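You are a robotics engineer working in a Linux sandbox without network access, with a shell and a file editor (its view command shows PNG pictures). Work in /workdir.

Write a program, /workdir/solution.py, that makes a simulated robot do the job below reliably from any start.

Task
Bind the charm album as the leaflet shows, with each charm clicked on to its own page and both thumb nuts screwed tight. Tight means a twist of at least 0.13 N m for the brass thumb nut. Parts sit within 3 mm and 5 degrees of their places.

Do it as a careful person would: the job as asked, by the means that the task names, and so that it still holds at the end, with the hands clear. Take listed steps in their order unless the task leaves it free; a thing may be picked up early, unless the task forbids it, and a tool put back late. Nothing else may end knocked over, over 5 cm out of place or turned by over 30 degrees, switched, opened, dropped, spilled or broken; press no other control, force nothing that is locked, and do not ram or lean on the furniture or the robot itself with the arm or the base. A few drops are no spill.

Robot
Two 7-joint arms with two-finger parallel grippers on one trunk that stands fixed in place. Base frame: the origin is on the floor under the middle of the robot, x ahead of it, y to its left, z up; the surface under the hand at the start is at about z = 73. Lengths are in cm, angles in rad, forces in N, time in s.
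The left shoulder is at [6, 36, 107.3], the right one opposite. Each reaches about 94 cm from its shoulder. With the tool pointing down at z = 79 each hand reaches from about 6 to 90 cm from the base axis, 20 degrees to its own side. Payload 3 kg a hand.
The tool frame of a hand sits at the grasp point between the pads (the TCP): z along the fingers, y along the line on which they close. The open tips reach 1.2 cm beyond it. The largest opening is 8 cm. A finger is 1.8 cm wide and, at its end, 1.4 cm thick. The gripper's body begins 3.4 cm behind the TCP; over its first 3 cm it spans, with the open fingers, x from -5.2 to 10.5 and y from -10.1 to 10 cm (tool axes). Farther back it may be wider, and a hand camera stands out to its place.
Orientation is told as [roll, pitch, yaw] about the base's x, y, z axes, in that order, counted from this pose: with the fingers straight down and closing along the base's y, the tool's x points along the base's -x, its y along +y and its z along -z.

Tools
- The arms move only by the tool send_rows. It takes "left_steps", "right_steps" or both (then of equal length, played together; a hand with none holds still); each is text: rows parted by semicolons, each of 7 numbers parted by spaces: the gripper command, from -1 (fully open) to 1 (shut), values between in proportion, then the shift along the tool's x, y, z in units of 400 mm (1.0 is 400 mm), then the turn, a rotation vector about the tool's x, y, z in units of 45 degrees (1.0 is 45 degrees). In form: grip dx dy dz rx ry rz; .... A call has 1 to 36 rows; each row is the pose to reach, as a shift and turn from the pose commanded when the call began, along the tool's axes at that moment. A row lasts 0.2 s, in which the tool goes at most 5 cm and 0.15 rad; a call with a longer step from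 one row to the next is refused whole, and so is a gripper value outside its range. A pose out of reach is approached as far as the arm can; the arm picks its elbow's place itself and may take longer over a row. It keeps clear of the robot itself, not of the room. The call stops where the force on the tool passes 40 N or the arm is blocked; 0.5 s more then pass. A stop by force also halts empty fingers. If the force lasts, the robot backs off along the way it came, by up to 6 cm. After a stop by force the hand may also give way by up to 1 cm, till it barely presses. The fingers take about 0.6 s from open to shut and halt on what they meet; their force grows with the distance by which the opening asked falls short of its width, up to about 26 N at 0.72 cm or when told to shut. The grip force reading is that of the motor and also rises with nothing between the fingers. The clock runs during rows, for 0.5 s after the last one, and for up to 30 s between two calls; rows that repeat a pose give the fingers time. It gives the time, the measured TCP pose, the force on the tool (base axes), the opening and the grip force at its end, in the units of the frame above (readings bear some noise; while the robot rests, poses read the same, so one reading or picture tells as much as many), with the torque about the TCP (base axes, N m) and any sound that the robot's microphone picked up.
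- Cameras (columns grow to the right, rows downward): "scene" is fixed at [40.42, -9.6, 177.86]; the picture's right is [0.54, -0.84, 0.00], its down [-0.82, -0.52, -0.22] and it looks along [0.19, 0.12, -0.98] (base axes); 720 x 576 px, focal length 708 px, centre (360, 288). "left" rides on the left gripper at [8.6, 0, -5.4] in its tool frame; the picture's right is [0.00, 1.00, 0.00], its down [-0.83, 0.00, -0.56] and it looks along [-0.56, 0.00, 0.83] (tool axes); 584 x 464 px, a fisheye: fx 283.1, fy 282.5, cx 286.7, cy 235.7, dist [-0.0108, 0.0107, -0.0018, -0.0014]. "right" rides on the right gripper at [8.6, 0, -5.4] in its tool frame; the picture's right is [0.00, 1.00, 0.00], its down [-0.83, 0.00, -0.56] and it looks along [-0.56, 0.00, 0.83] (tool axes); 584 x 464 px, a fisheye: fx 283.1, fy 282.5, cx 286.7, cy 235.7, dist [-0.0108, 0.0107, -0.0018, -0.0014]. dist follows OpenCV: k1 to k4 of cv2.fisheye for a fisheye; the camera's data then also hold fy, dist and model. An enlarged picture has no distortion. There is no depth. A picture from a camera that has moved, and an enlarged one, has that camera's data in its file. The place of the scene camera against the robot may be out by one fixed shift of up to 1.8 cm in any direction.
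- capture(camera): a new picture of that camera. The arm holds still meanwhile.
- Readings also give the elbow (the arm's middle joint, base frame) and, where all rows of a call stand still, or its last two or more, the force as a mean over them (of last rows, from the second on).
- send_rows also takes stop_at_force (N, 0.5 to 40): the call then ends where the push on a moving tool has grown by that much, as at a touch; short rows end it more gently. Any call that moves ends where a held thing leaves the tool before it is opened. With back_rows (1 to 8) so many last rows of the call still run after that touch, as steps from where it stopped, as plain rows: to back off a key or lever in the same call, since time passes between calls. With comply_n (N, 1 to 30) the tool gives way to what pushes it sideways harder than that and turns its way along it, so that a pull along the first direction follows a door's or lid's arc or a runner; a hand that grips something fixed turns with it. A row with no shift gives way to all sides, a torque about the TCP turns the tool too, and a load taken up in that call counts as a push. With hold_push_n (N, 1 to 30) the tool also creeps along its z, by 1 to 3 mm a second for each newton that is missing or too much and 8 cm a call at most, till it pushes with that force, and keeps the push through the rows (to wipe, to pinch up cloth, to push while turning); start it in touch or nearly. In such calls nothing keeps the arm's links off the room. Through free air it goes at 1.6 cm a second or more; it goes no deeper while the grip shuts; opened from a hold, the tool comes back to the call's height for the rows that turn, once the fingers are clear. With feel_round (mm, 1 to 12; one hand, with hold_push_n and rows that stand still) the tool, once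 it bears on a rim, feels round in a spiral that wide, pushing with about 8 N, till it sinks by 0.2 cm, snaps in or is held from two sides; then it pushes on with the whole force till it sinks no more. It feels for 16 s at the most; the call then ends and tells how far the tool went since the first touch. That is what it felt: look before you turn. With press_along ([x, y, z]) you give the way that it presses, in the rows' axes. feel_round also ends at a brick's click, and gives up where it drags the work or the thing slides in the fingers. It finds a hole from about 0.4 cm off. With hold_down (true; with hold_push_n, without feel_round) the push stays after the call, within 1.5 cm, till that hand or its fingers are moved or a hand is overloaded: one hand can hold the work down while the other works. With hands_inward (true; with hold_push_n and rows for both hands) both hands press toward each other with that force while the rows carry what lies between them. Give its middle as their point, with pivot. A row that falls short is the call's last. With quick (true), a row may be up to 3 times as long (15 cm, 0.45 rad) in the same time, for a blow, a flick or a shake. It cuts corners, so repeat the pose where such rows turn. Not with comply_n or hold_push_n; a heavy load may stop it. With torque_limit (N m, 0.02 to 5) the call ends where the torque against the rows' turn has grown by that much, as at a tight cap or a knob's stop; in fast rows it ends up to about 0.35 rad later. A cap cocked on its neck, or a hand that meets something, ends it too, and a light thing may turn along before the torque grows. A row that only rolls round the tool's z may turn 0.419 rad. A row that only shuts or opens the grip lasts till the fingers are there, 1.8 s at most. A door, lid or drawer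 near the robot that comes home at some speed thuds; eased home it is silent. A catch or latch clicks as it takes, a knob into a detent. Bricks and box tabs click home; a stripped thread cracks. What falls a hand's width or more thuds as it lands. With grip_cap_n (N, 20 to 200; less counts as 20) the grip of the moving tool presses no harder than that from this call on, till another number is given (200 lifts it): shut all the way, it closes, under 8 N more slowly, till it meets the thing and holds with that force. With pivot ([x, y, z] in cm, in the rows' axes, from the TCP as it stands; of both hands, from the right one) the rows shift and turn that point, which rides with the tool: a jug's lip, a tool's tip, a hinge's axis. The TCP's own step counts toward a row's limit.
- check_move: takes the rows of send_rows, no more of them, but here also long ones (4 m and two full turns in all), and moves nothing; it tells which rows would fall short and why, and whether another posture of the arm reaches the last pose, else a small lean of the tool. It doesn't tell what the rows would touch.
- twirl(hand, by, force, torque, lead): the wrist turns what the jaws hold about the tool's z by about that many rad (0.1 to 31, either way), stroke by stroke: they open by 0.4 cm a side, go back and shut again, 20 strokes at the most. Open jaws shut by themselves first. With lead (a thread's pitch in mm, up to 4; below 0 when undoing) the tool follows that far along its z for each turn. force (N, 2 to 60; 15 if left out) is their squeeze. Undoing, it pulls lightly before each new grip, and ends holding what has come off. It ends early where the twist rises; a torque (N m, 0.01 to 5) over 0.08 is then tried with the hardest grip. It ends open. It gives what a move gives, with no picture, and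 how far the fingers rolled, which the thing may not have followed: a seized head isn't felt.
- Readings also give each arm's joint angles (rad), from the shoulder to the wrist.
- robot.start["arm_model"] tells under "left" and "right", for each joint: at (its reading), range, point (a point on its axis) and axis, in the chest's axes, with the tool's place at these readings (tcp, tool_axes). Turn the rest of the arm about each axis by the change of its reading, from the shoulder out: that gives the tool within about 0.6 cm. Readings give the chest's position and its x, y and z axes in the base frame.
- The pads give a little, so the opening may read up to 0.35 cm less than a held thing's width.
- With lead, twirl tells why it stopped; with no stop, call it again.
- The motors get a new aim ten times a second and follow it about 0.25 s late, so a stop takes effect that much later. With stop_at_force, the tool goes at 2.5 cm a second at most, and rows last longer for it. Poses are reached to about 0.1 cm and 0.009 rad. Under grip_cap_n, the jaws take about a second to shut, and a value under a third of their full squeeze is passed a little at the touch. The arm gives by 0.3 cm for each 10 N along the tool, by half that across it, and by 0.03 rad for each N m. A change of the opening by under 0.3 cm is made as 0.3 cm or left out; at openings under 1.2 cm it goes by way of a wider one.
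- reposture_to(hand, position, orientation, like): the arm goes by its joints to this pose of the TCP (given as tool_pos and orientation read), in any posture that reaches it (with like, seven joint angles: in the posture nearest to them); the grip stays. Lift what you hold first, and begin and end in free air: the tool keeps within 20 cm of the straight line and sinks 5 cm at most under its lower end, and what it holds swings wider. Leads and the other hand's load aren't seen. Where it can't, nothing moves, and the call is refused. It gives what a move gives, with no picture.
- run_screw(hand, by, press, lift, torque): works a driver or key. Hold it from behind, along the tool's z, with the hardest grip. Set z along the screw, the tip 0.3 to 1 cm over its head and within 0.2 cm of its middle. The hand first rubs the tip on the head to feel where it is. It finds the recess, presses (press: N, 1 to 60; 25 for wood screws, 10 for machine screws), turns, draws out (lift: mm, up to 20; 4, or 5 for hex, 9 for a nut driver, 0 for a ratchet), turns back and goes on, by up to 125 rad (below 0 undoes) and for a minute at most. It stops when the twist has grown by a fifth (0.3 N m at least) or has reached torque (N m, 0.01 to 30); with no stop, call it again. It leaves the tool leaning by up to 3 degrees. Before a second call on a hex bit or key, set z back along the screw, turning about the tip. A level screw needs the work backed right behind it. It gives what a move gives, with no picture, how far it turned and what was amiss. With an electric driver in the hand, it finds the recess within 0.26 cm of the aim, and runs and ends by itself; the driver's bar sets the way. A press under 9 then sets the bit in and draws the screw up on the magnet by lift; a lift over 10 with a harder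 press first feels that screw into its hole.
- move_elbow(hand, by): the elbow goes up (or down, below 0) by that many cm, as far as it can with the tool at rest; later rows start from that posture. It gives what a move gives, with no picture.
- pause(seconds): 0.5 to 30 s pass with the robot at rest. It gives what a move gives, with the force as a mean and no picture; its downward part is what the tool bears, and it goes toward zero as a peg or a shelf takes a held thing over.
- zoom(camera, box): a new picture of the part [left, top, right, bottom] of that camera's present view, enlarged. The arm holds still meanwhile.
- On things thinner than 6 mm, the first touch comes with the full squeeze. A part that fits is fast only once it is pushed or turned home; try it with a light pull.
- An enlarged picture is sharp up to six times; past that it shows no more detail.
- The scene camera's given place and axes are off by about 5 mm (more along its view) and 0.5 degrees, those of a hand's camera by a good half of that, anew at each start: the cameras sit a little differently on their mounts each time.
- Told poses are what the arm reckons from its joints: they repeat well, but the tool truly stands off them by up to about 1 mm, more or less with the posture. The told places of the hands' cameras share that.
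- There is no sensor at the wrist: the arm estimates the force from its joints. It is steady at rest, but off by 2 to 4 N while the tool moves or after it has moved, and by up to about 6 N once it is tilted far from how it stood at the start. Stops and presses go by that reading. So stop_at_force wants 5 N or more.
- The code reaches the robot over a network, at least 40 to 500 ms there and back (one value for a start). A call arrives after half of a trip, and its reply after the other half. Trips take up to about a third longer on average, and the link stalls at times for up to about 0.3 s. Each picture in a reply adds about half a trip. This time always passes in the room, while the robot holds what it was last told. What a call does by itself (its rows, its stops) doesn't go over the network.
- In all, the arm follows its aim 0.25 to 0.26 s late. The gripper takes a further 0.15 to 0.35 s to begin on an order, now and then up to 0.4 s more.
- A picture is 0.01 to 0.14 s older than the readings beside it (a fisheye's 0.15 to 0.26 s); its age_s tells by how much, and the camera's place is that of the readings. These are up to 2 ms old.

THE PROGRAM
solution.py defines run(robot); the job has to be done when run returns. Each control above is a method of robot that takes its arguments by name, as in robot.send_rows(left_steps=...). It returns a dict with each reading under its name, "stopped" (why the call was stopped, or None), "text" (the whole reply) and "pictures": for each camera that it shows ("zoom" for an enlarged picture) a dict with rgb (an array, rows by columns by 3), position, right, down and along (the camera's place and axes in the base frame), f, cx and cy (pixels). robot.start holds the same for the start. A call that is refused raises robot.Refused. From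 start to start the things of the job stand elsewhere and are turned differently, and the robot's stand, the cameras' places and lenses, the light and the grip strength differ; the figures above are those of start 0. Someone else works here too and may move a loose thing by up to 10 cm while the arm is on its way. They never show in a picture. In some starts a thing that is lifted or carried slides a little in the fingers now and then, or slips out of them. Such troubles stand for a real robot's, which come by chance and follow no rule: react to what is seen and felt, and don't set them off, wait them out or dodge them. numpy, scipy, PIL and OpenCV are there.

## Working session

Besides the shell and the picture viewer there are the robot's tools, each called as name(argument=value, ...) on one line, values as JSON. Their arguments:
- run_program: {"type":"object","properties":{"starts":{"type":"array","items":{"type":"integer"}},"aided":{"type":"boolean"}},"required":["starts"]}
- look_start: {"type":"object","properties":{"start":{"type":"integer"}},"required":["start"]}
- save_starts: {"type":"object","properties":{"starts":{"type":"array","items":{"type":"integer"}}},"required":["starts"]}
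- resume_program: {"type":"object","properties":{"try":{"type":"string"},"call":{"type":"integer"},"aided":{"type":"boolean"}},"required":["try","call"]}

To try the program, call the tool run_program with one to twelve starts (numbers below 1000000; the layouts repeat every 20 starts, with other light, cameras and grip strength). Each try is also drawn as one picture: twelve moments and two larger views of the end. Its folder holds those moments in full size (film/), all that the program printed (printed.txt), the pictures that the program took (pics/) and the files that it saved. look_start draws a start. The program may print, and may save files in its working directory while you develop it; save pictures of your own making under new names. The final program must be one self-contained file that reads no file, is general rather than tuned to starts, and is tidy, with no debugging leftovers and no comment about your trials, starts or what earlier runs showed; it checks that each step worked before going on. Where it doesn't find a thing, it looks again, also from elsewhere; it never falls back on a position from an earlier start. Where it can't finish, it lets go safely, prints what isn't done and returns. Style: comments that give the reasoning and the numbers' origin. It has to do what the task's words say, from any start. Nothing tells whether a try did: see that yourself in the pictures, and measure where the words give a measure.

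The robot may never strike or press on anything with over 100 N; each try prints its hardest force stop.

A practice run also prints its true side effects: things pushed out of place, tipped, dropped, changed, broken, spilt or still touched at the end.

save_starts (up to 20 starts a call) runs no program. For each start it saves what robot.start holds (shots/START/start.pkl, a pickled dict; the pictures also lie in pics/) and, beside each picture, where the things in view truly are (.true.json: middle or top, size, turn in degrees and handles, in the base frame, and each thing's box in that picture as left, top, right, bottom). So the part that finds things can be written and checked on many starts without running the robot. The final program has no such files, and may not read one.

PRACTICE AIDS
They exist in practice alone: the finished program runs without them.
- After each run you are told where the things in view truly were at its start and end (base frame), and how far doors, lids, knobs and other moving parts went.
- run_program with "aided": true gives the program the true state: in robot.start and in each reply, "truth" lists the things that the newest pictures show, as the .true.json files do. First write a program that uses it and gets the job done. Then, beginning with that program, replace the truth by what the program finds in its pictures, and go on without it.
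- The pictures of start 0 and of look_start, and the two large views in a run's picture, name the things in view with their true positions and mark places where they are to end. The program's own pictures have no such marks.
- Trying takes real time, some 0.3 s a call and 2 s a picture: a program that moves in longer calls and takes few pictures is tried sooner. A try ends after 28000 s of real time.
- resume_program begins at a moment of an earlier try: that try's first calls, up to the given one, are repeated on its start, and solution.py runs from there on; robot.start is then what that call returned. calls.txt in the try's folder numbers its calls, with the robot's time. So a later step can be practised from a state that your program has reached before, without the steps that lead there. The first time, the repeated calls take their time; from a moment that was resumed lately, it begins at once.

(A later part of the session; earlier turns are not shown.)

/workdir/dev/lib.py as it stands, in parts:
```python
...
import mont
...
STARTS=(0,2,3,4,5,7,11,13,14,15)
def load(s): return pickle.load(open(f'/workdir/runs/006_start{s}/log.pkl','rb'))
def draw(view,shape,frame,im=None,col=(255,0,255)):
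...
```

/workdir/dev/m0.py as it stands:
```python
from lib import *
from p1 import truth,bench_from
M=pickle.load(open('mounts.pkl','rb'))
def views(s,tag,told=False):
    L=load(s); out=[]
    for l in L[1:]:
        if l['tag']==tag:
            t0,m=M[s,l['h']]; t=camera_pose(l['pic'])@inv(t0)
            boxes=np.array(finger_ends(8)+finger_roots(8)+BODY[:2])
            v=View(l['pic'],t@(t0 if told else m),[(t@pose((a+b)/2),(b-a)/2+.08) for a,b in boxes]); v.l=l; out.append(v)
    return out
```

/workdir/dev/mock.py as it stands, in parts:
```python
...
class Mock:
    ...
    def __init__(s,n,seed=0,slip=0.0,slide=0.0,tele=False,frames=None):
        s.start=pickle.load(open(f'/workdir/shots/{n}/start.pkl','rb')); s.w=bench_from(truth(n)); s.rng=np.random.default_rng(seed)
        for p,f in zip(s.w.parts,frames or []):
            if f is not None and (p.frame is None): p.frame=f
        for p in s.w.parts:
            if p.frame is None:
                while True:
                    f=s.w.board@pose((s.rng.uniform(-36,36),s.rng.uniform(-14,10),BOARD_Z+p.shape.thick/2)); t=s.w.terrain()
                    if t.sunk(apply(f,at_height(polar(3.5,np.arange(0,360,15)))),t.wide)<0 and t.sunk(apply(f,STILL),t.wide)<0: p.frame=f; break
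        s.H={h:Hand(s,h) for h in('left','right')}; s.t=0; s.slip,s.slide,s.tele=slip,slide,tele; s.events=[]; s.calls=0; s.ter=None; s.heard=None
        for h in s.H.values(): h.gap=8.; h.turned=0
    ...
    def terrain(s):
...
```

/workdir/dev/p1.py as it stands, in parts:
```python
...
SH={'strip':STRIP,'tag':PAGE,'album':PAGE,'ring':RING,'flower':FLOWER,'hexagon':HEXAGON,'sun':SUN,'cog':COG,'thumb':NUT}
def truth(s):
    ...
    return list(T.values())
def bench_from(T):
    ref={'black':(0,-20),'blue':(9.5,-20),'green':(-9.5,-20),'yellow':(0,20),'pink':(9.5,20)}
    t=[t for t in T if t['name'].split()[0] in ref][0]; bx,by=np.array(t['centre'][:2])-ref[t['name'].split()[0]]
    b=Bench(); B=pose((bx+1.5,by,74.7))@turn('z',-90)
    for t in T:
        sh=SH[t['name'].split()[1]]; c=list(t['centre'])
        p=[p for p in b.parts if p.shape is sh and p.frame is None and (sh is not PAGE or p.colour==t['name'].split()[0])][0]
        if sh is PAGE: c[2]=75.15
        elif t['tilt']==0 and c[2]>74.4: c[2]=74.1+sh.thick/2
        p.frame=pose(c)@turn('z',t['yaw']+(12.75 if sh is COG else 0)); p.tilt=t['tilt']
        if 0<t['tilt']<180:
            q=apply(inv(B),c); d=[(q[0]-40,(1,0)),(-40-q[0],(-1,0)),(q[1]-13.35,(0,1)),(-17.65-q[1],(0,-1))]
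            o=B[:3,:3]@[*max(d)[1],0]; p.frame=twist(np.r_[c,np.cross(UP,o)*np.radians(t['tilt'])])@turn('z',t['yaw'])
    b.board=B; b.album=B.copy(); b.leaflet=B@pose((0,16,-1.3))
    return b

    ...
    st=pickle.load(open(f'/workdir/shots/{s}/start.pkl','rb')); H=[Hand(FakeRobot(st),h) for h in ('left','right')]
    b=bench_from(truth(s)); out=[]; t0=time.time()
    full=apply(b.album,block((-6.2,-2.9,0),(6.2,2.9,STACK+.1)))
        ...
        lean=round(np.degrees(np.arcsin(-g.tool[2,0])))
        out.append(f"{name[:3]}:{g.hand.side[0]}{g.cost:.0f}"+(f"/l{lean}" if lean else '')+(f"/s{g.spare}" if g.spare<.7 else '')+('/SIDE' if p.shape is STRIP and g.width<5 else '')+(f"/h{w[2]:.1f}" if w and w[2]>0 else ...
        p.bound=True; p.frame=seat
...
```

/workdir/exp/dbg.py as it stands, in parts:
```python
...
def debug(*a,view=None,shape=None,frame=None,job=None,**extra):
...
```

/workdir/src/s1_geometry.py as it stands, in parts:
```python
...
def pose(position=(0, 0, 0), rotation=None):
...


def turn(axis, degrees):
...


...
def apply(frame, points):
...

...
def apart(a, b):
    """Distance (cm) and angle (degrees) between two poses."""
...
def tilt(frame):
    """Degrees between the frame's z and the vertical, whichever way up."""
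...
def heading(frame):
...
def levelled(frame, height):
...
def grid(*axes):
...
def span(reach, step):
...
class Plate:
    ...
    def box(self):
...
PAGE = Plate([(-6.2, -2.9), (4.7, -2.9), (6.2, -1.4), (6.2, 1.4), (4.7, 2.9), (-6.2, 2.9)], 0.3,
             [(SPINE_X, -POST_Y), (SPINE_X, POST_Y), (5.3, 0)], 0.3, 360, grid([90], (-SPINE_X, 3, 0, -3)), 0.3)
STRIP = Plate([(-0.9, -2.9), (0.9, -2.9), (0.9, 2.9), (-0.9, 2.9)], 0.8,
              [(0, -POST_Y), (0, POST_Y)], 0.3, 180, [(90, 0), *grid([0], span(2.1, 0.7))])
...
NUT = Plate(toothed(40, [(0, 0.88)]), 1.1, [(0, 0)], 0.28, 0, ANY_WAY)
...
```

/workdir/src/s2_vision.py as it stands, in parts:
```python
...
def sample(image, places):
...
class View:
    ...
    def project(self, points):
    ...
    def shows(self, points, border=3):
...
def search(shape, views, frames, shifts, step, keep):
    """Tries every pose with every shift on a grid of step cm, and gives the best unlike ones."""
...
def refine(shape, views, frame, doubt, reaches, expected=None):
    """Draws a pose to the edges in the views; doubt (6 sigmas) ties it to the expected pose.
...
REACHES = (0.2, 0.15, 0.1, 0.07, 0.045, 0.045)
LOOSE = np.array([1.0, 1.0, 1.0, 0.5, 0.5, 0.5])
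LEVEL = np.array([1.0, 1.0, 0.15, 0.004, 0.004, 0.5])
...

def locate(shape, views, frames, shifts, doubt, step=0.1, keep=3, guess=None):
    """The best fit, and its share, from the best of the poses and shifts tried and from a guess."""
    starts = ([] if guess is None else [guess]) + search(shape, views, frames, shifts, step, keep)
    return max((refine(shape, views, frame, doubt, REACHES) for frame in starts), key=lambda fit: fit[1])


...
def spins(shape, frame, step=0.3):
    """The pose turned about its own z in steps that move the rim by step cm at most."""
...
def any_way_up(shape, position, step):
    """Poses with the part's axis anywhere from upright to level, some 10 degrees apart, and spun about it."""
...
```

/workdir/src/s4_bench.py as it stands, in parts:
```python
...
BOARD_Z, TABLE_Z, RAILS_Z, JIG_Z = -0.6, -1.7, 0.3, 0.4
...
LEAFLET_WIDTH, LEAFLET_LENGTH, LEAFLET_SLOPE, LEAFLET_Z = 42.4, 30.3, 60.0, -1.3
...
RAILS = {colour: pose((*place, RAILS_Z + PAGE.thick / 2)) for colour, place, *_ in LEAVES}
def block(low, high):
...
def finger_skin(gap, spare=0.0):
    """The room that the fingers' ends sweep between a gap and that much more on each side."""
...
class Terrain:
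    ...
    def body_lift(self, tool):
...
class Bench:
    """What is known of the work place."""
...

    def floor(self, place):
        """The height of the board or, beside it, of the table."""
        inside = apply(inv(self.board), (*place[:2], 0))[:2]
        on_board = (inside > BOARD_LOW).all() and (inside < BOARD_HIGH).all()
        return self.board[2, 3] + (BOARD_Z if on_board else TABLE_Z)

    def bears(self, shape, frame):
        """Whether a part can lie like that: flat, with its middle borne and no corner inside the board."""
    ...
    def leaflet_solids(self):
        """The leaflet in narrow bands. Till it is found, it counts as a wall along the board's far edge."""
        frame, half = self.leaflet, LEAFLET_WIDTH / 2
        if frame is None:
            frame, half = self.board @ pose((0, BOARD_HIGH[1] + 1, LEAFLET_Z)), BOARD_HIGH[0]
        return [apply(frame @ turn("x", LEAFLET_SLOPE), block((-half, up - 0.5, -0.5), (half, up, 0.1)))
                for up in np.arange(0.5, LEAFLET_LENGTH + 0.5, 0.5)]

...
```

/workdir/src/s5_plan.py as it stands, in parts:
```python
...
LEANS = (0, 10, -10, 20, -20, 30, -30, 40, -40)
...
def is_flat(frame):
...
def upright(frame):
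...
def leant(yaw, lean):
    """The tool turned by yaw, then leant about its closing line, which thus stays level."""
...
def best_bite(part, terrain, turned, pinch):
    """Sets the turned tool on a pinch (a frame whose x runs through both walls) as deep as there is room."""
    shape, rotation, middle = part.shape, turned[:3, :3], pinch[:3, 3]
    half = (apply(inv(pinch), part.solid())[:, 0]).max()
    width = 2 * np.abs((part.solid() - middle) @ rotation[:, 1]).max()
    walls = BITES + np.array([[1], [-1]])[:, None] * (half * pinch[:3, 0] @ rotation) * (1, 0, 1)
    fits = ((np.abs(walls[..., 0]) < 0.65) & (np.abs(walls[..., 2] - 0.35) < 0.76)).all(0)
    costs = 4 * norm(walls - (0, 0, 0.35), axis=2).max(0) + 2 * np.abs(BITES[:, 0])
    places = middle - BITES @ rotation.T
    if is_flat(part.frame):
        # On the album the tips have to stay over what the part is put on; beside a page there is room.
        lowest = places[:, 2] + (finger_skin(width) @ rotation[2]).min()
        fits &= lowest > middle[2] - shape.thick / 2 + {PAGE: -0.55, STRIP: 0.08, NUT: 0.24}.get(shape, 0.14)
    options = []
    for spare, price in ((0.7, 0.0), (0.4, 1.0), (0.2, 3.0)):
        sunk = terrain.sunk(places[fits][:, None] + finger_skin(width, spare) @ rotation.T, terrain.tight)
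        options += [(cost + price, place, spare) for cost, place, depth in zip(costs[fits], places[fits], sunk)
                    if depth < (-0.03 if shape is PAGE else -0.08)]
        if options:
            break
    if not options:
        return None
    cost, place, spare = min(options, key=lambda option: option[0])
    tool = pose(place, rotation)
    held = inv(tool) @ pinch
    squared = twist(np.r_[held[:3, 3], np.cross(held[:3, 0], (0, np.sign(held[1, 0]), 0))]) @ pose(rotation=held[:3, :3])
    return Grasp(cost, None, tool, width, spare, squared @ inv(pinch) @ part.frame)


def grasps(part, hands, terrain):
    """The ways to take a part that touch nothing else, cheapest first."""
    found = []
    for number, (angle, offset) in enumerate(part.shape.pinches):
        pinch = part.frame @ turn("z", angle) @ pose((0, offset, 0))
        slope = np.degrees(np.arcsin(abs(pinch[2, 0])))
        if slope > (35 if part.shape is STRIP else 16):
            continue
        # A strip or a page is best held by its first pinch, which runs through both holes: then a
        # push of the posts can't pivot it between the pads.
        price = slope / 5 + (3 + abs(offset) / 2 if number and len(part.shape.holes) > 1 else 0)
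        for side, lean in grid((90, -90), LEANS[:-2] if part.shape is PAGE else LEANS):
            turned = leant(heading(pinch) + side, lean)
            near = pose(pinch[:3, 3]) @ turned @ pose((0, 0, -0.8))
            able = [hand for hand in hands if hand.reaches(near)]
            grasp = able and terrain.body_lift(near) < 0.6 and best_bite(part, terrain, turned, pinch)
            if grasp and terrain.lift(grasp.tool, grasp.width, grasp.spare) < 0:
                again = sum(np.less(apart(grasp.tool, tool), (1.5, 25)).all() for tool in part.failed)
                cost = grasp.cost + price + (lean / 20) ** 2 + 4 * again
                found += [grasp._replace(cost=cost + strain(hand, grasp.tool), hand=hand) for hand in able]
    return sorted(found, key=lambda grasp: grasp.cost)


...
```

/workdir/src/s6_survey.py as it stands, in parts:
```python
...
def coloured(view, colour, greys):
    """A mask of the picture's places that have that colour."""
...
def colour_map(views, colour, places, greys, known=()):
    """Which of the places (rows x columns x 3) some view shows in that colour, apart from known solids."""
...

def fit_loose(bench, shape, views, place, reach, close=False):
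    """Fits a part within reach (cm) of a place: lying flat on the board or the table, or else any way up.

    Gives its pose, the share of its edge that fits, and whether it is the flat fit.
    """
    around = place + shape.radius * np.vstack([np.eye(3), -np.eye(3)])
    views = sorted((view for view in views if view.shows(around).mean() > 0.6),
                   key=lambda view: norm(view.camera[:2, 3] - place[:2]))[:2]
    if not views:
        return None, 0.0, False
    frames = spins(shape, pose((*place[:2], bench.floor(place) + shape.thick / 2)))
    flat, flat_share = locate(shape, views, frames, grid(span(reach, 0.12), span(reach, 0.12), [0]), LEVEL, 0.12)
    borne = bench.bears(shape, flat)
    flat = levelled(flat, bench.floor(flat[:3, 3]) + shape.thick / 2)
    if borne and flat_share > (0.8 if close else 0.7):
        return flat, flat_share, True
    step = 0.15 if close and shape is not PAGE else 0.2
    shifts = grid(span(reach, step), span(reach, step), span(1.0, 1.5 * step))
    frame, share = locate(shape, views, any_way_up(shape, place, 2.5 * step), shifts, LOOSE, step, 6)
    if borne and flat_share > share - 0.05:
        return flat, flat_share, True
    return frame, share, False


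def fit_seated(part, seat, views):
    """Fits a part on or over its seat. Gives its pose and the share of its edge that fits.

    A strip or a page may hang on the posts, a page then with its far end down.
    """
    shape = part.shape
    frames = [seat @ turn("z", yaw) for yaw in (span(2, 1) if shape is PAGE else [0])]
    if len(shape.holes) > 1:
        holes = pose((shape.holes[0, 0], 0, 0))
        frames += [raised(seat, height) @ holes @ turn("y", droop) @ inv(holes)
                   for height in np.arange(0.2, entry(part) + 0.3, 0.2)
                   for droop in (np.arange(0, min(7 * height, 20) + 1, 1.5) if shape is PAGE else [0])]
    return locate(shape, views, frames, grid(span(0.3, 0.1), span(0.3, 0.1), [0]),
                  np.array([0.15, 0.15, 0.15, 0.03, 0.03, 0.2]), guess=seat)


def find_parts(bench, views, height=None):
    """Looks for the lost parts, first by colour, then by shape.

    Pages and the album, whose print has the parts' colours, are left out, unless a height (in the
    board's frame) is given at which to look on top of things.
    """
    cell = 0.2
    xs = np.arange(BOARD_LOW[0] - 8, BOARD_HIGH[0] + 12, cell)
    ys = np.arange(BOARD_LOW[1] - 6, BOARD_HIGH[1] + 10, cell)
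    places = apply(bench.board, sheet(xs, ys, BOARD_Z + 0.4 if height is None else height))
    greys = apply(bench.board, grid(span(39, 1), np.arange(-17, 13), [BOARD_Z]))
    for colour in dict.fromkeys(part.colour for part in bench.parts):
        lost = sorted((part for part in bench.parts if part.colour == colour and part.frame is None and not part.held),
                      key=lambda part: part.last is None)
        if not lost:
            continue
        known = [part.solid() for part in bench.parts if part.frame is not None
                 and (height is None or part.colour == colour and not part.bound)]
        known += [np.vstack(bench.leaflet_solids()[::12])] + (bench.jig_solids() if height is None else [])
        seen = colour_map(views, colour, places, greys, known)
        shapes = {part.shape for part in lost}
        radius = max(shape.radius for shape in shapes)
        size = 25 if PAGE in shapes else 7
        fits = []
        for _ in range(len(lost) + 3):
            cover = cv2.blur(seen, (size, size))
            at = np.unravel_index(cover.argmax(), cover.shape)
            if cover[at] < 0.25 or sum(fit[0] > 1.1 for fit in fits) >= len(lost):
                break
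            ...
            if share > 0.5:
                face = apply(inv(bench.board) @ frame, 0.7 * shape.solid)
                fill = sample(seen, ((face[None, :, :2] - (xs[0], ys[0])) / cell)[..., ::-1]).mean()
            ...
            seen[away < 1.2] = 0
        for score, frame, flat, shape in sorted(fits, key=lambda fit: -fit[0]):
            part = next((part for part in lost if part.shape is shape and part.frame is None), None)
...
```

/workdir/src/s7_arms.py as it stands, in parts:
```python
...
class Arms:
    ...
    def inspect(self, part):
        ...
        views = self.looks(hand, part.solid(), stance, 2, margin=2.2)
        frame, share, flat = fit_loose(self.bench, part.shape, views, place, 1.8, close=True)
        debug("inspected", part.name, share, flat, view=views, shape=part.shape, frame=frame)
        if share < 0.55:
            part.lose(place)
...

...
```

```bash
cd /workdir && cat > dev/sub.py <<'E'
def sub(path,a,b):
    import glob
    path=glob.glob('/workdir/src/%s*.py'%path)[0] if not path.startswith('/') else path
    s=open(path).read(); assert s.count(a)==1,(path,a,s.count(a)); open(path,'w').write(s.replace(a,b))
E
cd dev && python3 - <<'E'
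from sub import sub
sub('s4','''block((-half, up - 0.5, -0.5), (half, up, 0.1)))
                for up in np.arange(0.5, LEAFLET_LENGTH + 0.5, 0.5)]''','''block((-half, up - 0.25, -0.5), (half, up, 0)))
                for up in np.arange(0.25, LEAFLET_LENGTH + 0.25, 0.25)]''')
sub('s6','leaflet_solids()[::12]','leaflet_solids()[::20]')
sub('s5','''    if is_flat(part.frame):
        # On the album the tips have to stay over what the part is put on; beside a page there is room.
        lowest = places[:, 2] + (finger_skin(width) @ rotation[2]).min()
        fits &= lowest > middle[2] - shape.thick / 2 + {PAGE: -0.55, STRIP: 0.08, NUT: 0.24}.get(shape, 0.14)
''','''    usual = middle - 0.8 * rotation[:, 2]
    fits &= places[:, 2] > usual[2] + terrain.body_lift(pose(usual, rotation))
    if is_flat(part.frame):
        # On the album the tips have to stay over what the part is put on; beside a page there is room.
        lowest = places[:, 2] + (finger_skin(width) @ rotation[2]).min()
        under = {PAGE: -0.55 - 3 * abs(rotation[2, 1]), STRIP: 0.08, NUT: 0.24}.get(shape, 0.14)
        fits &= lowest > middle[2] - shape.thick / 2 + under
''')
sub('s5','''        for side, lean in grid((90, -90), LEANS[:-2] if part.shape is PAGE else LEANS):
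            turned = leant(heading(pinch) + side, lean)
''','''        # Across a page the hand is 20 cm wide; rolled a little, it gains room from the leaflet.
        leans, rolls = (LEANS[:-2], (0, 5, -5)) if part.shape is PAGE else (LEANS, [0])
        for side, lean, roll in grid((90, -90), leans, rolls):
            if roll and (number or lean):
                continue
            turned = leant(heading(pinch) + side, lean) @ turn("x", roll)
''')
sub('s5',"cost = grasp.cost + price + (lean / 20) ** 2 + 4 * again","cost = grasp.cost + price + (lean / 20) ** 2 + abs(roll) + 4 * again")
sub('/workdir/dev/p1.py',"def bench_from(T):","LF=pickle.load(open('/workdir/dev/leaflets.pkl','rb'))\ndef bench_from(T,s=None):")
sub('/workdir/dev/p1.py',"b.leaflet=B@pose((0,16,-1.3))","b.leaflet=B@(pose((0,16,-1.3)) if s is None else LF[s])")
sub('/workdir/dev/p1.py',"b=bench_from(truth(s)); out=[]","b=bench_from(truth(s),s); out=[]")
sub('/workdir/dev/p1.py',"+(f\"/l{lean}\" if lean else '')","+(f\"/l{lean}\" if lean else '')+('/ROLL' if abs(g.tool[2,1])>.05 else '')")
sub('/workdir/dev/mock.py',"bench_from(truth(n))","bench_from(truth(n),n)")
E
(python3 p1.py 0 1 2 3 4 5 6 7 8 9 > /tmp/a.txt 2>&1 &) ; python3 p1.py 10 11 12 13 14 15 16 17 18 19 > /tmp/b.txt 2>&1; sleep 3; cat /tmp/a.txt /tmp/b.txt
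```

```text
0 spi:r5/h2.0 blu:r4/h1.8 gol:l2 spi:l4/h0.9 yel:l2/h0.7 pur:r2 spi:l3 gre:l2/h0.5 whi:l2 spi:l3 pin:l1/h0.5 tea:r8/l-40 spi:l4 bla:r1/h0.5 red:r2 thu:r2 3 SHUT []
1 spi:r5/h2.0 blu:r4/h1.8 gol:l2 spi:l4/h0.9 yel:r2/h0.7 pur:r2 spi:l3 gre:l2/h0.5 whi:l2 spi:r6/SIDE pin:l1/h0.5 tea:l2 spi:l9/SIDE/h0.4 bla:r1/h0.5 red:r2 thu:r2 4 SHUT []
2 spi:r5/h2.0 blu:r4/h1.8 gol:l14/l20/REST spi:r4/h0.9 yel:r3/l10/h0.5 pur:r14/l-20/REST spi:r9/l-10/SIDE gre:r2/h0.5 whi:r2 spi:l7/l20 pin:l37/ROLL/REST tea:r2 spi:l9/l10/SIDE bla:r1/h0.5 red:r4/l10 thu:r2 2 SHUT ['spine strip']
3 spi:l5/h2.0 blu:r6/l20/h1.4 gol:l3 spi:l4/h0.9 yel:l2/h0.7 pur:r2 spi:l3 gre:l2/h0.5 whi:l5 spi:l5/l10 pin:l2/h0.3 tea:l4 spine:NONE bla:r3/l10/h0.5 red:NONE thu:l2 3 SHUT ['spine strip', 'red cog']
4 spi:r8/s0.2/h2.0 blu:r4/h1.8 gol:r2 spi:r4/h0.9 yel:l2/h0.7 pur:r2 spi:l3 gre:r2/h0.5 whi:l4/l10 spi:r2 pin:l1/h0.5 tea:l4/l10 spi:l2 bla:r1/h0.5 red:r10/l-40 thu:r14/l-20/REST 3 SHUT []
5 spi:l5/h2.0 blu:r5/h1.3 gol:r2 spi:l4/h0.9 yel:l2/h0.7 pur:r2 spi:l3 gre:l2/h0.5 whi:r3/l10 spi:r3 pin:l1/h0.5 tea:l2 spi:l3/l10 bla:r1/h0.5 red:l2 thu:l2 3 SHUT ['white hexagon']
6 spi:r5/h2.0 blu:r4/h1.8 gol:l3 spi:l4/h0.9 yel:l3/h0.2 pur:r2 spi:l3 gre:l2/h0.5 whi:r2 spi:l6/SIDE pin:l1/h0.5 tea:l2 spi:r5/l-10 bla:r1/h0.5 red:r2 thu:r11/l10/REST 2 SHUT ['gold ring']
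7 spi:r5/h2.0 blu:r4/h1.8 gol:l2 spi:r4/h0.9 yel:l2/h0.7 pur:r2 spi:l3 gre:l2/h0.5 whi:l2 spi:l4/h0.5 pin:l1/h0.5 tea:l2 spi:l6/SIDE bla:r1/h0.5 red:r2 thu:r11/l10/REST 3 SHUT []
8 spi:l5/h2.0 blu:r4/h1.8 gol:l2 spi:l4/h0.9 yel:l2/h0.7 pur:r2 spi:l3 gre:l2/h0.5 whi:l2 spi:l2 pin:l1/h0.5 tea:r2 spi:r2 bla:r1/h0.5 red:r3/l-10 thu:l2 3 SHUT []
9 spi:r7/l10/s0.4/h1.8 blu:r4/h1.8 gol:l4/l10 spi:l4/h0.9 yel:l2/h0.7 pur:r2 spi:l3 gre:l2/h0.5 whi:l2 spi:l2 pin:l1/h0.5 tea:l2 spi:l5/h0.4 bla:r1/h0.5 red:r2 thu:l2 3 SHUT []
10 spi:l6/h2.0 blu:r4/h1.8 gol:l3 spi:l4/h0.9 yel:l2/h0.7 pur:r2 spi:l3 gre:l2/h0.5 whi:l2 spi:l2 pin:l1/h0.5 tea:l2 spi:r5/l-10 bla:r1/h0.5 red:r2 thu:l2 3 SHUT []
11 spi:r5/h2.0 blu:r4/h1.8 gol:l2 spi:l4/h0.9 yel:l2/h0.7 pur:r2 spi:l3 gre:l2/h0.5 whi:l2 spi:l2 pin:l1/h0.5 teal:NONE spi:l5/l20 bla:r1/h0.5 red:r2 thu:r2 3 SHUT []
12 spi:l5/h2.0 blu:r4/h1.8 gol:l2 spi:l4/h0.9 yel:r2/h0.7 pur:r2 spi:l3 gre:r2/h0.5 whi:l2 spi:l3 pin:l1/h0.5 tea:l2 spi:l5/l-20 bla:r1/h0.5 red:r5/l-10 thu:l2 3 SHUT []
13 spi:r6/l10/h1.8 blu:r4/h1.8 gol:r2 spi:l4/h0.9 yel:l2/h0.7 pur:r2 spi:l3 gre:r2/h0.5 white:NONE spi:r8/SIDE/h0.6 pin:l1/h0.5 tea:r2 spine:NONE bla:r1/h0.5 red:r2 thu:l2 4 SHUT []
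14 spi:r5/h2.0 blu:r4/h1.8 gol:l3 spi:l4/h0.9 yel:l3/l-10/h0.3 pur:r2 spi:l11/SIDE/h0.2 gre:r2/h0.5 whi:r2 spi:l12/SIDE/h0.3 pin:l3/h0.1 tea:l3 spine:NONE bla:r1/h0.5 red:r2 thu:r3 4 SHUT []
15 spi:r5/h2.0 blu:r4/h1.8 gol:r2 spi:l5/l10/h0.7 yel:l2/h0.7 pur:r2 spi:r6/l-10/SIDE/h0.4 gre:r2/h0.5 whi:l3 spi:r6/SIDE pin:l1/h0.5 tea:l6/l30 spi:r10/SIDE/h0.3 bla:r1/h0.5 red:r2 thu:l2 4 SHUT []
16 spi:r5/h2.0 blu:r4/h1.5 gol:l4/l10 spi:l4/h0.9 yel:l3/h0.2 pur:r3 spi:l3 gre:r2/h0.5 whi:l3 spi:l4/l-10 pin:l3/h0.1 tea:l3 spi:r9/SIDE/h0.5 bla:r1/h0.5 red:r5/l-10 thu:r2 3 SHUT []
17 spi:l5/h2.0 blu:r4/h1.8 gol:l2 spi:l4/h0.9 yel:l2/h0.7 pur:r2 spi:l3 gre:l2/h0.5 whi:r3/l-10 spi:r3/l10 pin:l1/h0.5 tea:l2 spi:l6/SIDE/h0.6 bla:r1/h0.5 red:r2 thu:r11/l-10/REST 4 SHUT ['white hexagon']
18 spi:r6/h2.0 blu:r4/h1.8 gol:r2 spi:l4/h0.9 yel:l2/h0.7 pur:r2 spi:l3 gre:r2/h0.5 whi:l2 spi:l2 pin:l3/h0.1 tea:l2 spi:l5/SIDE bla:l1/h0.5 red:r3/l10 thu:r2 3 SHUT []
19 spi:l5/h2.0 blu:r4/h1.8 gol:l2 spi:l4/h0.9 yel:l3/l10/h0.4 pur:r2 spi:l3 gre:l2/h0.5 whi:l2 spi:l5/s0.4 pin:l1/h0.5 tea:l2 spi:l9/SIDE/h0.3 bla:r1/h0.5 red:r3/l10 thu:r13/l-10/REST 3 SHUT []
```

```bash
cd /workdir/dev && cat > i1.py <<'E'
from m0 import *
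ims=[]; allf={}
for s in (map(int,sys.argv[1:]) if sys.argv[1:] else STARTS):
    f=pickle.load(open(f'found{s}.pkl','rb')); b=Bench(); B=f[-1]; b.board=B; b.album=B.copy(); b.leaflet=f[-2]
    for p in b.pages: p.frame=B@RAILS[p.colour]
    find_parts(b,views(s,'tile')); V=views(s,'part')
    print(s,'lost',[p.name for p in b.parts if p.frame is None],'rough',[p.name for p in b.parts if p.rough])
    for v1,v2 in zip(V[::2],V[1::2]):
        t=v1.l['thing']; sh=SH[t['name'].split()[1]]
        c=[p for p in b.parts if p.shape is sh and p.frame is not None and norm(p.frame[:3,3]-t['centre'])<3]
        if not c or not (t['tilt'] or c[0].rough): continue
        p=c[0]; t0=time.time(); fr,share,flat=fit_loose(b,sh,[v1,v2],p.frame[:3,3],1.8,True)
        print('   ',p.name,'rough err',round(norm(p.frame[:3,3]-t['centre']),2),'err',(fr[:3,3]-t['centre']).round(2),'tilt',round(tilt(fr)),t['tilt'],round(share,2),flat,round(time.time()-t0,1))
        p.frame=upright(fr); ims.append(cv2.resize(draw(v1,sh,fr),(292,292),interpolation=cv2.INTER_AREA))
    allf[s]=[p.frame for p in b.parts]
pickle.dump(allf,open('frames.pkl','wb'))
ims+= [ims[0]*0]*(-len(ims)%6)
cv2.imwrite('../v/a.png',np.vstack([np.hstack(ims[i:i+6]) for i in range(0,len(ims),6)]))
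E
python3 i1.py
```

```text
0 lost [] rough ['teal sun']Traceback (most recent call last):
  File "/workdir/dev/i1.py", line 9, in <module>
    t=v1.l['thing']; sh=SH[t['name'].split()[1]]
                        ^^
NameError: name 'SH' is not defined
```

```bash
cd /workdir/dev && python3 - <<'E'
from sub import sub
sub('s5','''        leans, rolls = (LEANS[:-2], (0, 5, -5)) if part.shape is PAGE else (LEANS, [0])
        for side, lean, roll in grid((90, -90), leans, rolls):
            if roll and (number or lean):
                continue
''','''        rolls = (0, 5, -5) if part.shape is PAGE and not number else [0]
        for side, lean, roll in grid((90, -90), LEANS[:-2] if part.shape is PAGE else LEANS, rolls):
''')
sub('/workdir/dev/m0.py','import truth,bench_from','import truth,bench_from,SH')
E
python3 p1.py 2; python3 i1.py
```

```text
2 spi:r5/h2.0 blu:r4/h1.8 gol:l14/l20/REST spi:r4/h0.9 yel:r3/l10/h0.5 pur:r14/l-20/REST spi:r9/l-10/SIDE gre:r2/h0.5 whi:r2 spi:l7/l20 pin:l11/l20/ROLL tea:r2 spi:l9/l10/SIDE bla:r1/h0.5 red:r4/l10 thu:r2 2 SHUT ['spine strip']
0 lost [] rough ['teal sun']
    teal sun rough err 0.14 err [ 0.02 -0.03 -0.05] tilt 40 41 0.9 False 0.4
2 lost ['gold ring'] rough ['purple flower']
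    purple flower rough err 0.48 err [-0.02 -0.07  0.04] tilt 90 90 0.77 False 0.6
3 lost [] rough ['spine strip']
    spine strip rough err 0.36 err [-0.11 -0.03 -0.  ] tilt 22 22 1.0 False 2.0
4 lost [] rough ['thumb nut', 'red cog']
    red cog rough err 0.96 err [-0.09  0.01 -0.06] tilt 47 48 0.62 False 0.6
    thumb nut rough err 0.2 err [-0.1   0.03 -0.13] tilt 90 90 0.97 False 0.2
5 lost [] rough []
    spine strip rough err 0.2 err [-0.    0.07 -0.17] tilt 0 180 0.88 True 0.2
7 lost [] rough ['spine strip']
    spine strip rough err 0.58 err [-0.04  0.03 -0.05] tilt 33 39 0.59 False 2.1
11 lost [] rough ['thumb nut', 'white hexagon', 'teal sun']
    teal sun rough err 0.14 err [ 0.02  0.03 -0.1 ] tilt 46 47 0.6 False 0.4
13 lost ['white hexagon'] rough ['spine strip', 'spine strip']
    spine strip rough err 0.82 err [-0.16 -0.01 -0.1 ] tilt 29 29 0.86 False 2.0
    thumb nut rough err 0.13 err [-0.01  0.04 -0.09] tilt 0 180 0.66 False 0.2
    spine strip rough err 0.13 err [-0.08  0.04  0.05] tilt 19 20 0.62 False 2.1
14 lost [] rough ['spine strip', 'spine strip', 'spine strip']
    spine strip rough err 0.08 err [-0.11  0.02 -0.08] tilt 24 24 0.98 False 2.1
    spine strip rough err 0.77 err [-0.03  0.07 -0.22] tilt 19 20 0.77 False 2.0
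    spine strip rough err 0.19 err [ 0.01 -0.01 -0.09] tilt 27 27 0.95 False 1.9
15 lost [] rough ['teal sun', 'spine strip', 'spine strip', 'spine strip']
    spine strip rough err 0.15 err [-0.06  0.01  0.02] tilt 16 16 0.89 False 2.0
    teal sun rough err 0.56 err [-0.03 -0.04 -0.13] tilt 30 30 0.86 False 0.4
    spine strip rough err 0.21 err [ 0.    0.02 -0.01] tilt 26 19 0.6 False 2.1
```

View /workdir/v/a.png

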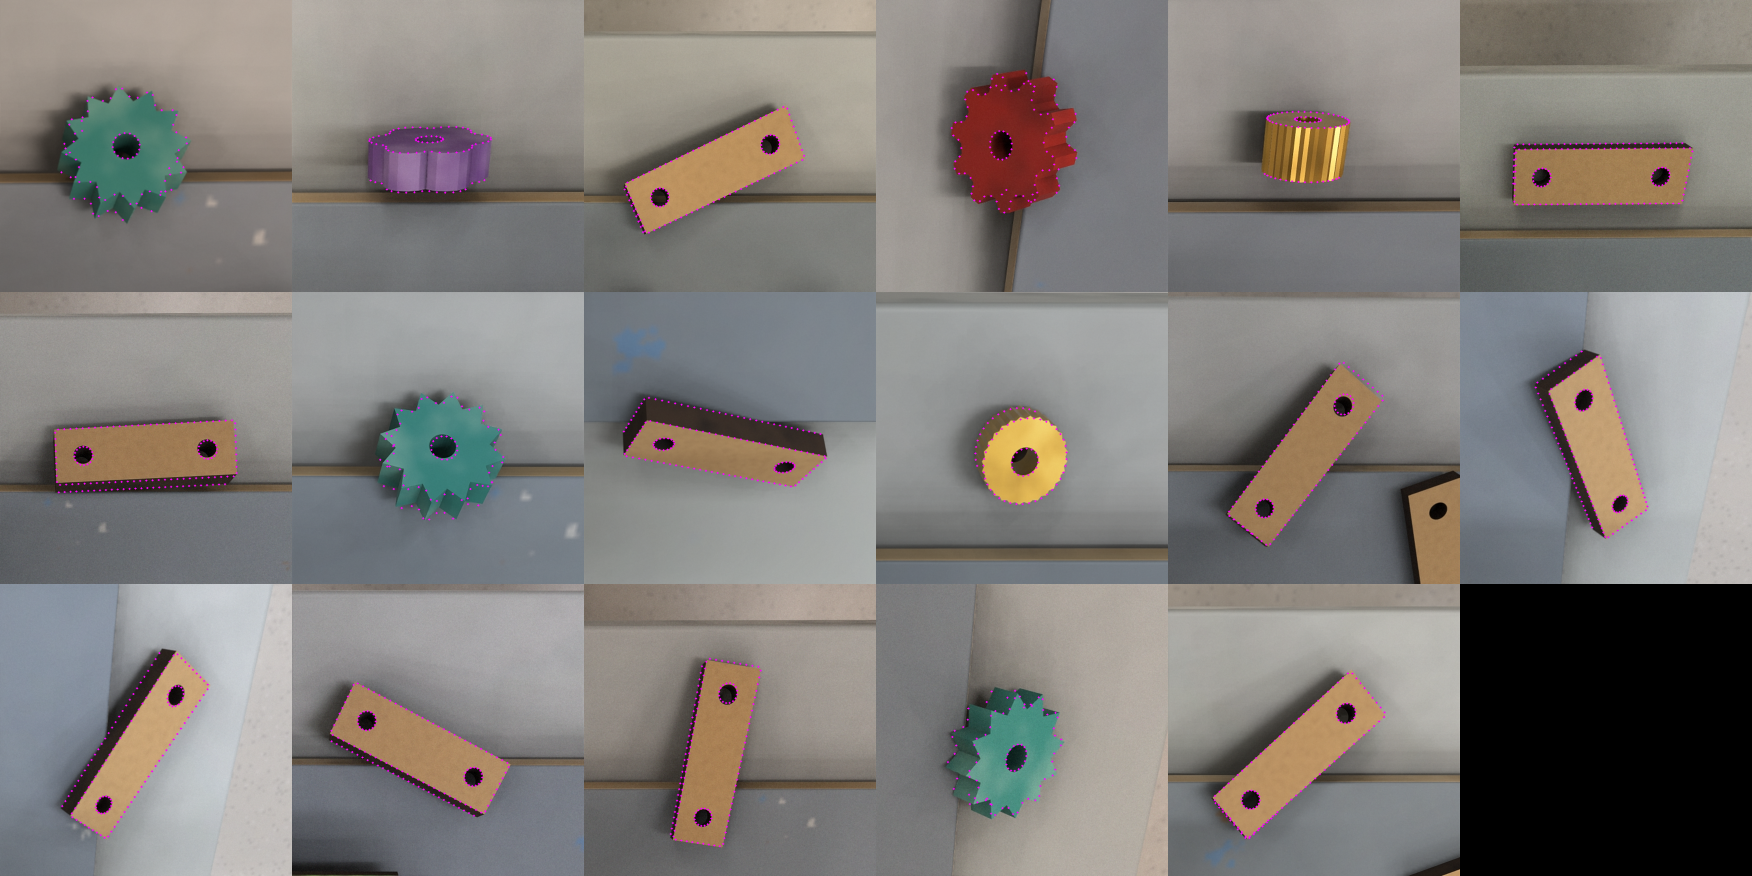

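```bash
cd /workdir/dev && cat > f2.py <<'E'
from m0 import *
import m0,lib
for s,name in ((2,'gold'),(13,'white')):
    f=pickle.load(open(f'found{s}.pkl','rb')); b=Bench(); B=f[-1]; b.board=B; b.album=B.copy(); b.leaflet=f[-2]
    for p in b.pages: p.frame=B@RAILS[p.colour]
    V=views(s,'tile'); find_parts(b,V)
    old=lib.fit_loose
    def fl(bench,shape,views,place,reach):
        r=old(bench,shape,views,place,reach); print(round(shape.radius,1),apply(inv(B),place)[:2].round(1),None if r[0] is None else (apply(inv(B),r[0][:3,3]).round(2),round(tilt(r[0]))),round(r[1],2),r[2]); return r
    lib.fit_loose=fl; find_parts(b,V); lib.fit_loose=old
    t=[t for t in truth(s) if name in t['name']][0]; ims=[]
    greys=apply(B,grid(span(39,1),np.arange(-17,13),[BOARD_Z]))
    for v in V:
        u=v.project(np.array(t['centre'])).astype(int)
        if (u>30).all() and (u<554).all():
            sl=np.s_[u[1]-30:u[1]+30,u[0]-30:u[0]+30]; m=coloured(v,'brass' if name=='gold' else 'white',greys)
            ims+=[v.rgb[sl][...,::-1],np.dstack([m[sl]*255]*3).astype(np.uint8)]
    cv2.imwrite(f'../v/b{s}.png',cv2.resize(np.hstack(ims),None,fx=5,fy=5))
a,b=cv2.imread('../v/b2.png'),cv2.imread('../v/b13.png'); cv2.imwrite('../v/b.png',np.hstack([a,b]))
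E
python3 f2.py
```

```text
1.2 [-41.2  -8.4] (array([-40.28,  -8.43,   0.5 ]), 80) 0.99 False
1.4 [-32.5 -18.6] (array([-32.54, -17.8 ,  -0.5 ]), 85) 1.0 False
```

```bash
cd /workdir/dev && python3 - <<'E'
from sub import sub
sub('s2','''def locate(shape, views, frames, shifts, doubt, step=0.1, keep=3, guess=None):
    """The best fit, and its share, from the best of the poses and shifts tried and from a guess."""
    starts = ([] if guess is None else [guess]) + search(shape, views, frames, shifts, step, keep)
    return max((refine(shape, views, frame, doubt, REACHES) for frame in starts), key=lambda fit: fit[1])
''','''def locate(shape, views, frames, shifts, doubt, step=0.1, keep=3, guess=None, bonus=lambda frame: 0.0):
    """The best fit, and its share, from the best of the poses and shifts tried and from a guess."""
    starts = ([] if guess is None else [guess]) + search(shape, views, frames, shifts, step, keep)
    return max((refine(shape, views, frame, doubt, REACHES) for frame in starts),
               key=lambda fit: fit[1] + bonus(fit[0]))
''')
s=open('/workdir/src/s6_survey.py').read()
i=s.index('def fit_loose'); j=s.index('def fit_seated')
s=s[:i]+'''def fit_loose(bench, part, views, place, reach, close=False):
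    """Fits a part within reach (cm) of a place: lying flat on the board or the table, or else any way up.

    Gives its pose, the share of its edge that fits, the share of its face that has its colour, and
    whether it is the flat fit.
    """
    shape = part.shape
    around = place + shape.radius * np.vstack([np.eye(3), -np.eye(3)])
    views = sorted((view for view in views if view.shows(around).mean() > 0.6),
                   key=lambda view: norm(view.camera[:2, 3] - place[:2]))[:2]
    if not views:
        return None, 0.0, 0.0, False
    masks = [coloured(view, part.colour, bench.greys()) for view in views]

    def fill(frame):
        face = apply(frame, shape.solid * (0.75, 0.75, 0.5))
        return np.mean([sample(mask, view.project(face)[None]).mean() for mask, view in zip(masks, views)])

    frames = spins(shape, pose((*place[:2], bench.floor(place) + shape.thick / 2)))
    flat, flat_share = locate(shape, views, frames, grid(span(reach, 0.12), span(reach, 0.12), [0]), LEVEL, 0.12)
    borne = bench.bears(shape, flat)
    flat = levelled(flat, bench.floor(flat[:3, 3]) + shape.thick / 2)
    if not borne or flat_share < (0.8 if close else 0.7):
        step = 0.15 if close and shape is not PAGE else 0.2
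        shifts = grid(span(reach, step), span(reach, step), span(1.0, 1.5 * step))
        # Seen edge on, a rim is easily taken for the board's edge, so the colour has a say too.
        frame, share = locate(shape, views, any_way_up(shape, place, 2.5 * step), shifts, LOOSE, step, 8,
                              bonus=lambda frame: 0.6 * fill(frame))
        for _ in range(2 * close):
            frame, share = max((frame, share), refine(shape, views, frame, LOOSE, (0.3, 0.25) + REACHES),
                               key=lambda fit: fit[1])
        if not borne or share > flat_share + 0.05:
            return frame, share, fill(frame), False
    return flat, flat_share, fill(flat), True


'''+s[j:]
i=s.index("        shapes = {part.shape for part in lost}")
s=s[:i]+'''        kinds = {part.shape: part for part in lost}
        radius = max(shape.radius for shape in kinds)
        fits = []
        for _ in range(len(lost) + 3):
            cover = cv2.blur(seen, (25, 25) if PAGE in kinds else (7, 7))
            at = np.unravel_index(cover.argmax(), cover.shape)
            if cover[at] < 0.25 or sum(fit[0] > 1.1 for fit in fits) >= len(lost):
                break
            # The middle of the patch round that peak is the first guess of the part's middle.
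            away = norm(places - places[at], axis=2)
            place = np.average(places.reshape(-1, 3), 0, (seen * (away < 1.3 * radius)).ravel())
            frame, share, fill, flat, shape = max(((*fit_loose(bench, part, views, place, 0.8 + radius / 4), shape)
                                                   for shape, part in kinds.items()), key=lambda fit: fit[1] + 0.1 * fit[3])
            if share > 0.5 and fill > 0.3 and not any(part.bound and apart(part.frame, frame)[0] < 0.7
                                                      for part in bench.parts):
                fits.append((share + 0.1 * flat + 0.2 * fill, frame, flat, shape))
                seen[(np.abs(apply(inv(frame), places)) < shape.box() + (0.8, 0.8, 2.0)).all(2)] = 0
            seen[away < 1.2] = 0
'''+s[s.index("        for score, frame, flat, shape in sorted(fits"):]
s=s.replace("    greys = apply(bench.board, grid(span(39, 1), np.arange(-17, 13), [BOARD_Z]))\n","").replace("colour_map(views, colour, places, greys, known)","colour_map(views, colour, places, bench.greys(), known)")
open('/workdir/src/s6_survey.py','w').write(s)
sub('s4','''    def floor(self, place):''','''    def greys(self):
        """Points all over the board, whose grey is the measure for colours."""
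        return apply(self.board, grid(span(39, 1), np.arange(-17, 13), [BOARD_Z]))

    def floor(self, place):''')
sub('s7','''frame, share, flat = fit_loose(self.bench, part.shape, views, place, 1.8, close=True)
        debug("inspected", part.name, share, flat,''','''frame, share, fill, _ = fit_loose(self.bench, part, views, place, 1.8, close=True)
        debug("inspected", part.name, share, fill, tilt(frame) if share else 0,''')
sub('/workdir/dev/i1.py','fr,share,flat=fit_loose(b,sh,','fr,share,fill,flat=fit_loose(b,p,')
sub('/workdir/dev/i1.py','round(share,2),flat','round(share,2),round(fill,2),flat')
E
python3 i1.py
```

```text
0 lost [] rough ['teal sun']
    teal sun rough err 0.14 err [ 0.02 -0.03 -0.05] tilt 40 41 0.9 0.97 False 0.5
2 lost [] rough ['gold ring', 'purple flower']
    gold ring rough err 1.14 err [-0.02 -0.01 -0.27] tilt 90 90 0.88 0.76 False 0.4
    purple flower rough err 0.55 err [-0.02 -0.07  0.05] tilt 90 90 0.77 0.98 False 0.7
3 lost [] rough ['spine strip']
    spine strip rough err 0.36 err [-0.11 -0.03 -0.  ] tilt 22 22 1.0 0.94 False 2.1
4 lost [] rough ['thumb nut', 'red cog']
    red cog rough err 0.97 err [-0.09  0.01 -0.06] tilt 47 48 0.62 0.98 False 0.7
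    thumb nut rough err 0.2 err [-0.1   0.03 -0.13] tilt 90 90 0.97 0.91 False 0.3
5 lost [] rough []
    spine strip rough err 0.2 err [-0.    0.07 -0.17] tilt 0 180 0.88 0.83 True 0.2
7 lost [] rough ['spine strip']
    spine strip rough err 0.58 err [-0.08 -0.02  0.09] tilt 39 39 0.78 0.84 False 2.2
11 lost [] rough ['thumb nut', 'white hexagon', 'teal sun']
    teal sun rough err 0.14 err [ 0.03  0.03 -0.12] tilt 47 47 0.63 0.97 False 0.5
13 lost [] rough ['white hexagon', 'spine strip', 'spine strip']
    spine strip rough err 0.28 err [-0.15 -0.01 -0.1 ] tilt 29 29 0.86 0.56 False 2.1
    white hexagon rough err 0.45 err [-0.07  0.07 -0.08] tilt 90 90 0.75 0.39 False 0.7
    thumb nut rough err 0.13 err [-0.01  0.04 -0.09] tilt 0 180 0.66 0.84 False 0.4
    spine strip rough err 0.13 err [-0.08  0.04  0.05] tilt 19 20 0.62 0.93 False 2.1
14 lost [] rough ['spine strip', 'spine strip', 'spine strip']
    spine strip rough err 0.09 err [-0.11  0.02 -0.08] tilt 24 24 0.98 0.93 False 1.9
    spine strip rough err 0.86 err [-0.03  0.07 -0.22] tilt 19 20 0.76 0.76 False 2.0
    spine strip rough err 0.19 err [ 0.01 -0.01 -0.09] tilt 27 27 0.95 0.93 False 2.0
15 lost [] rough ['teal sun', 'spine strip', 'spine strip', 'spine strip']
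    spine strip rough err 0.15 err [-0.06  0.01  0.02] tilt 16 16 0.89 0.93 False 2.1
    teal sun rough err 0.56 err [-0.03 -0.04 -0.13] tilt 30 30 0.86 0.9 False 0.5
    spine strip rough err 0.22 err [-0.01  0.01 -0.01] tilt 17 19 0.66 0.93 False 2.1
```

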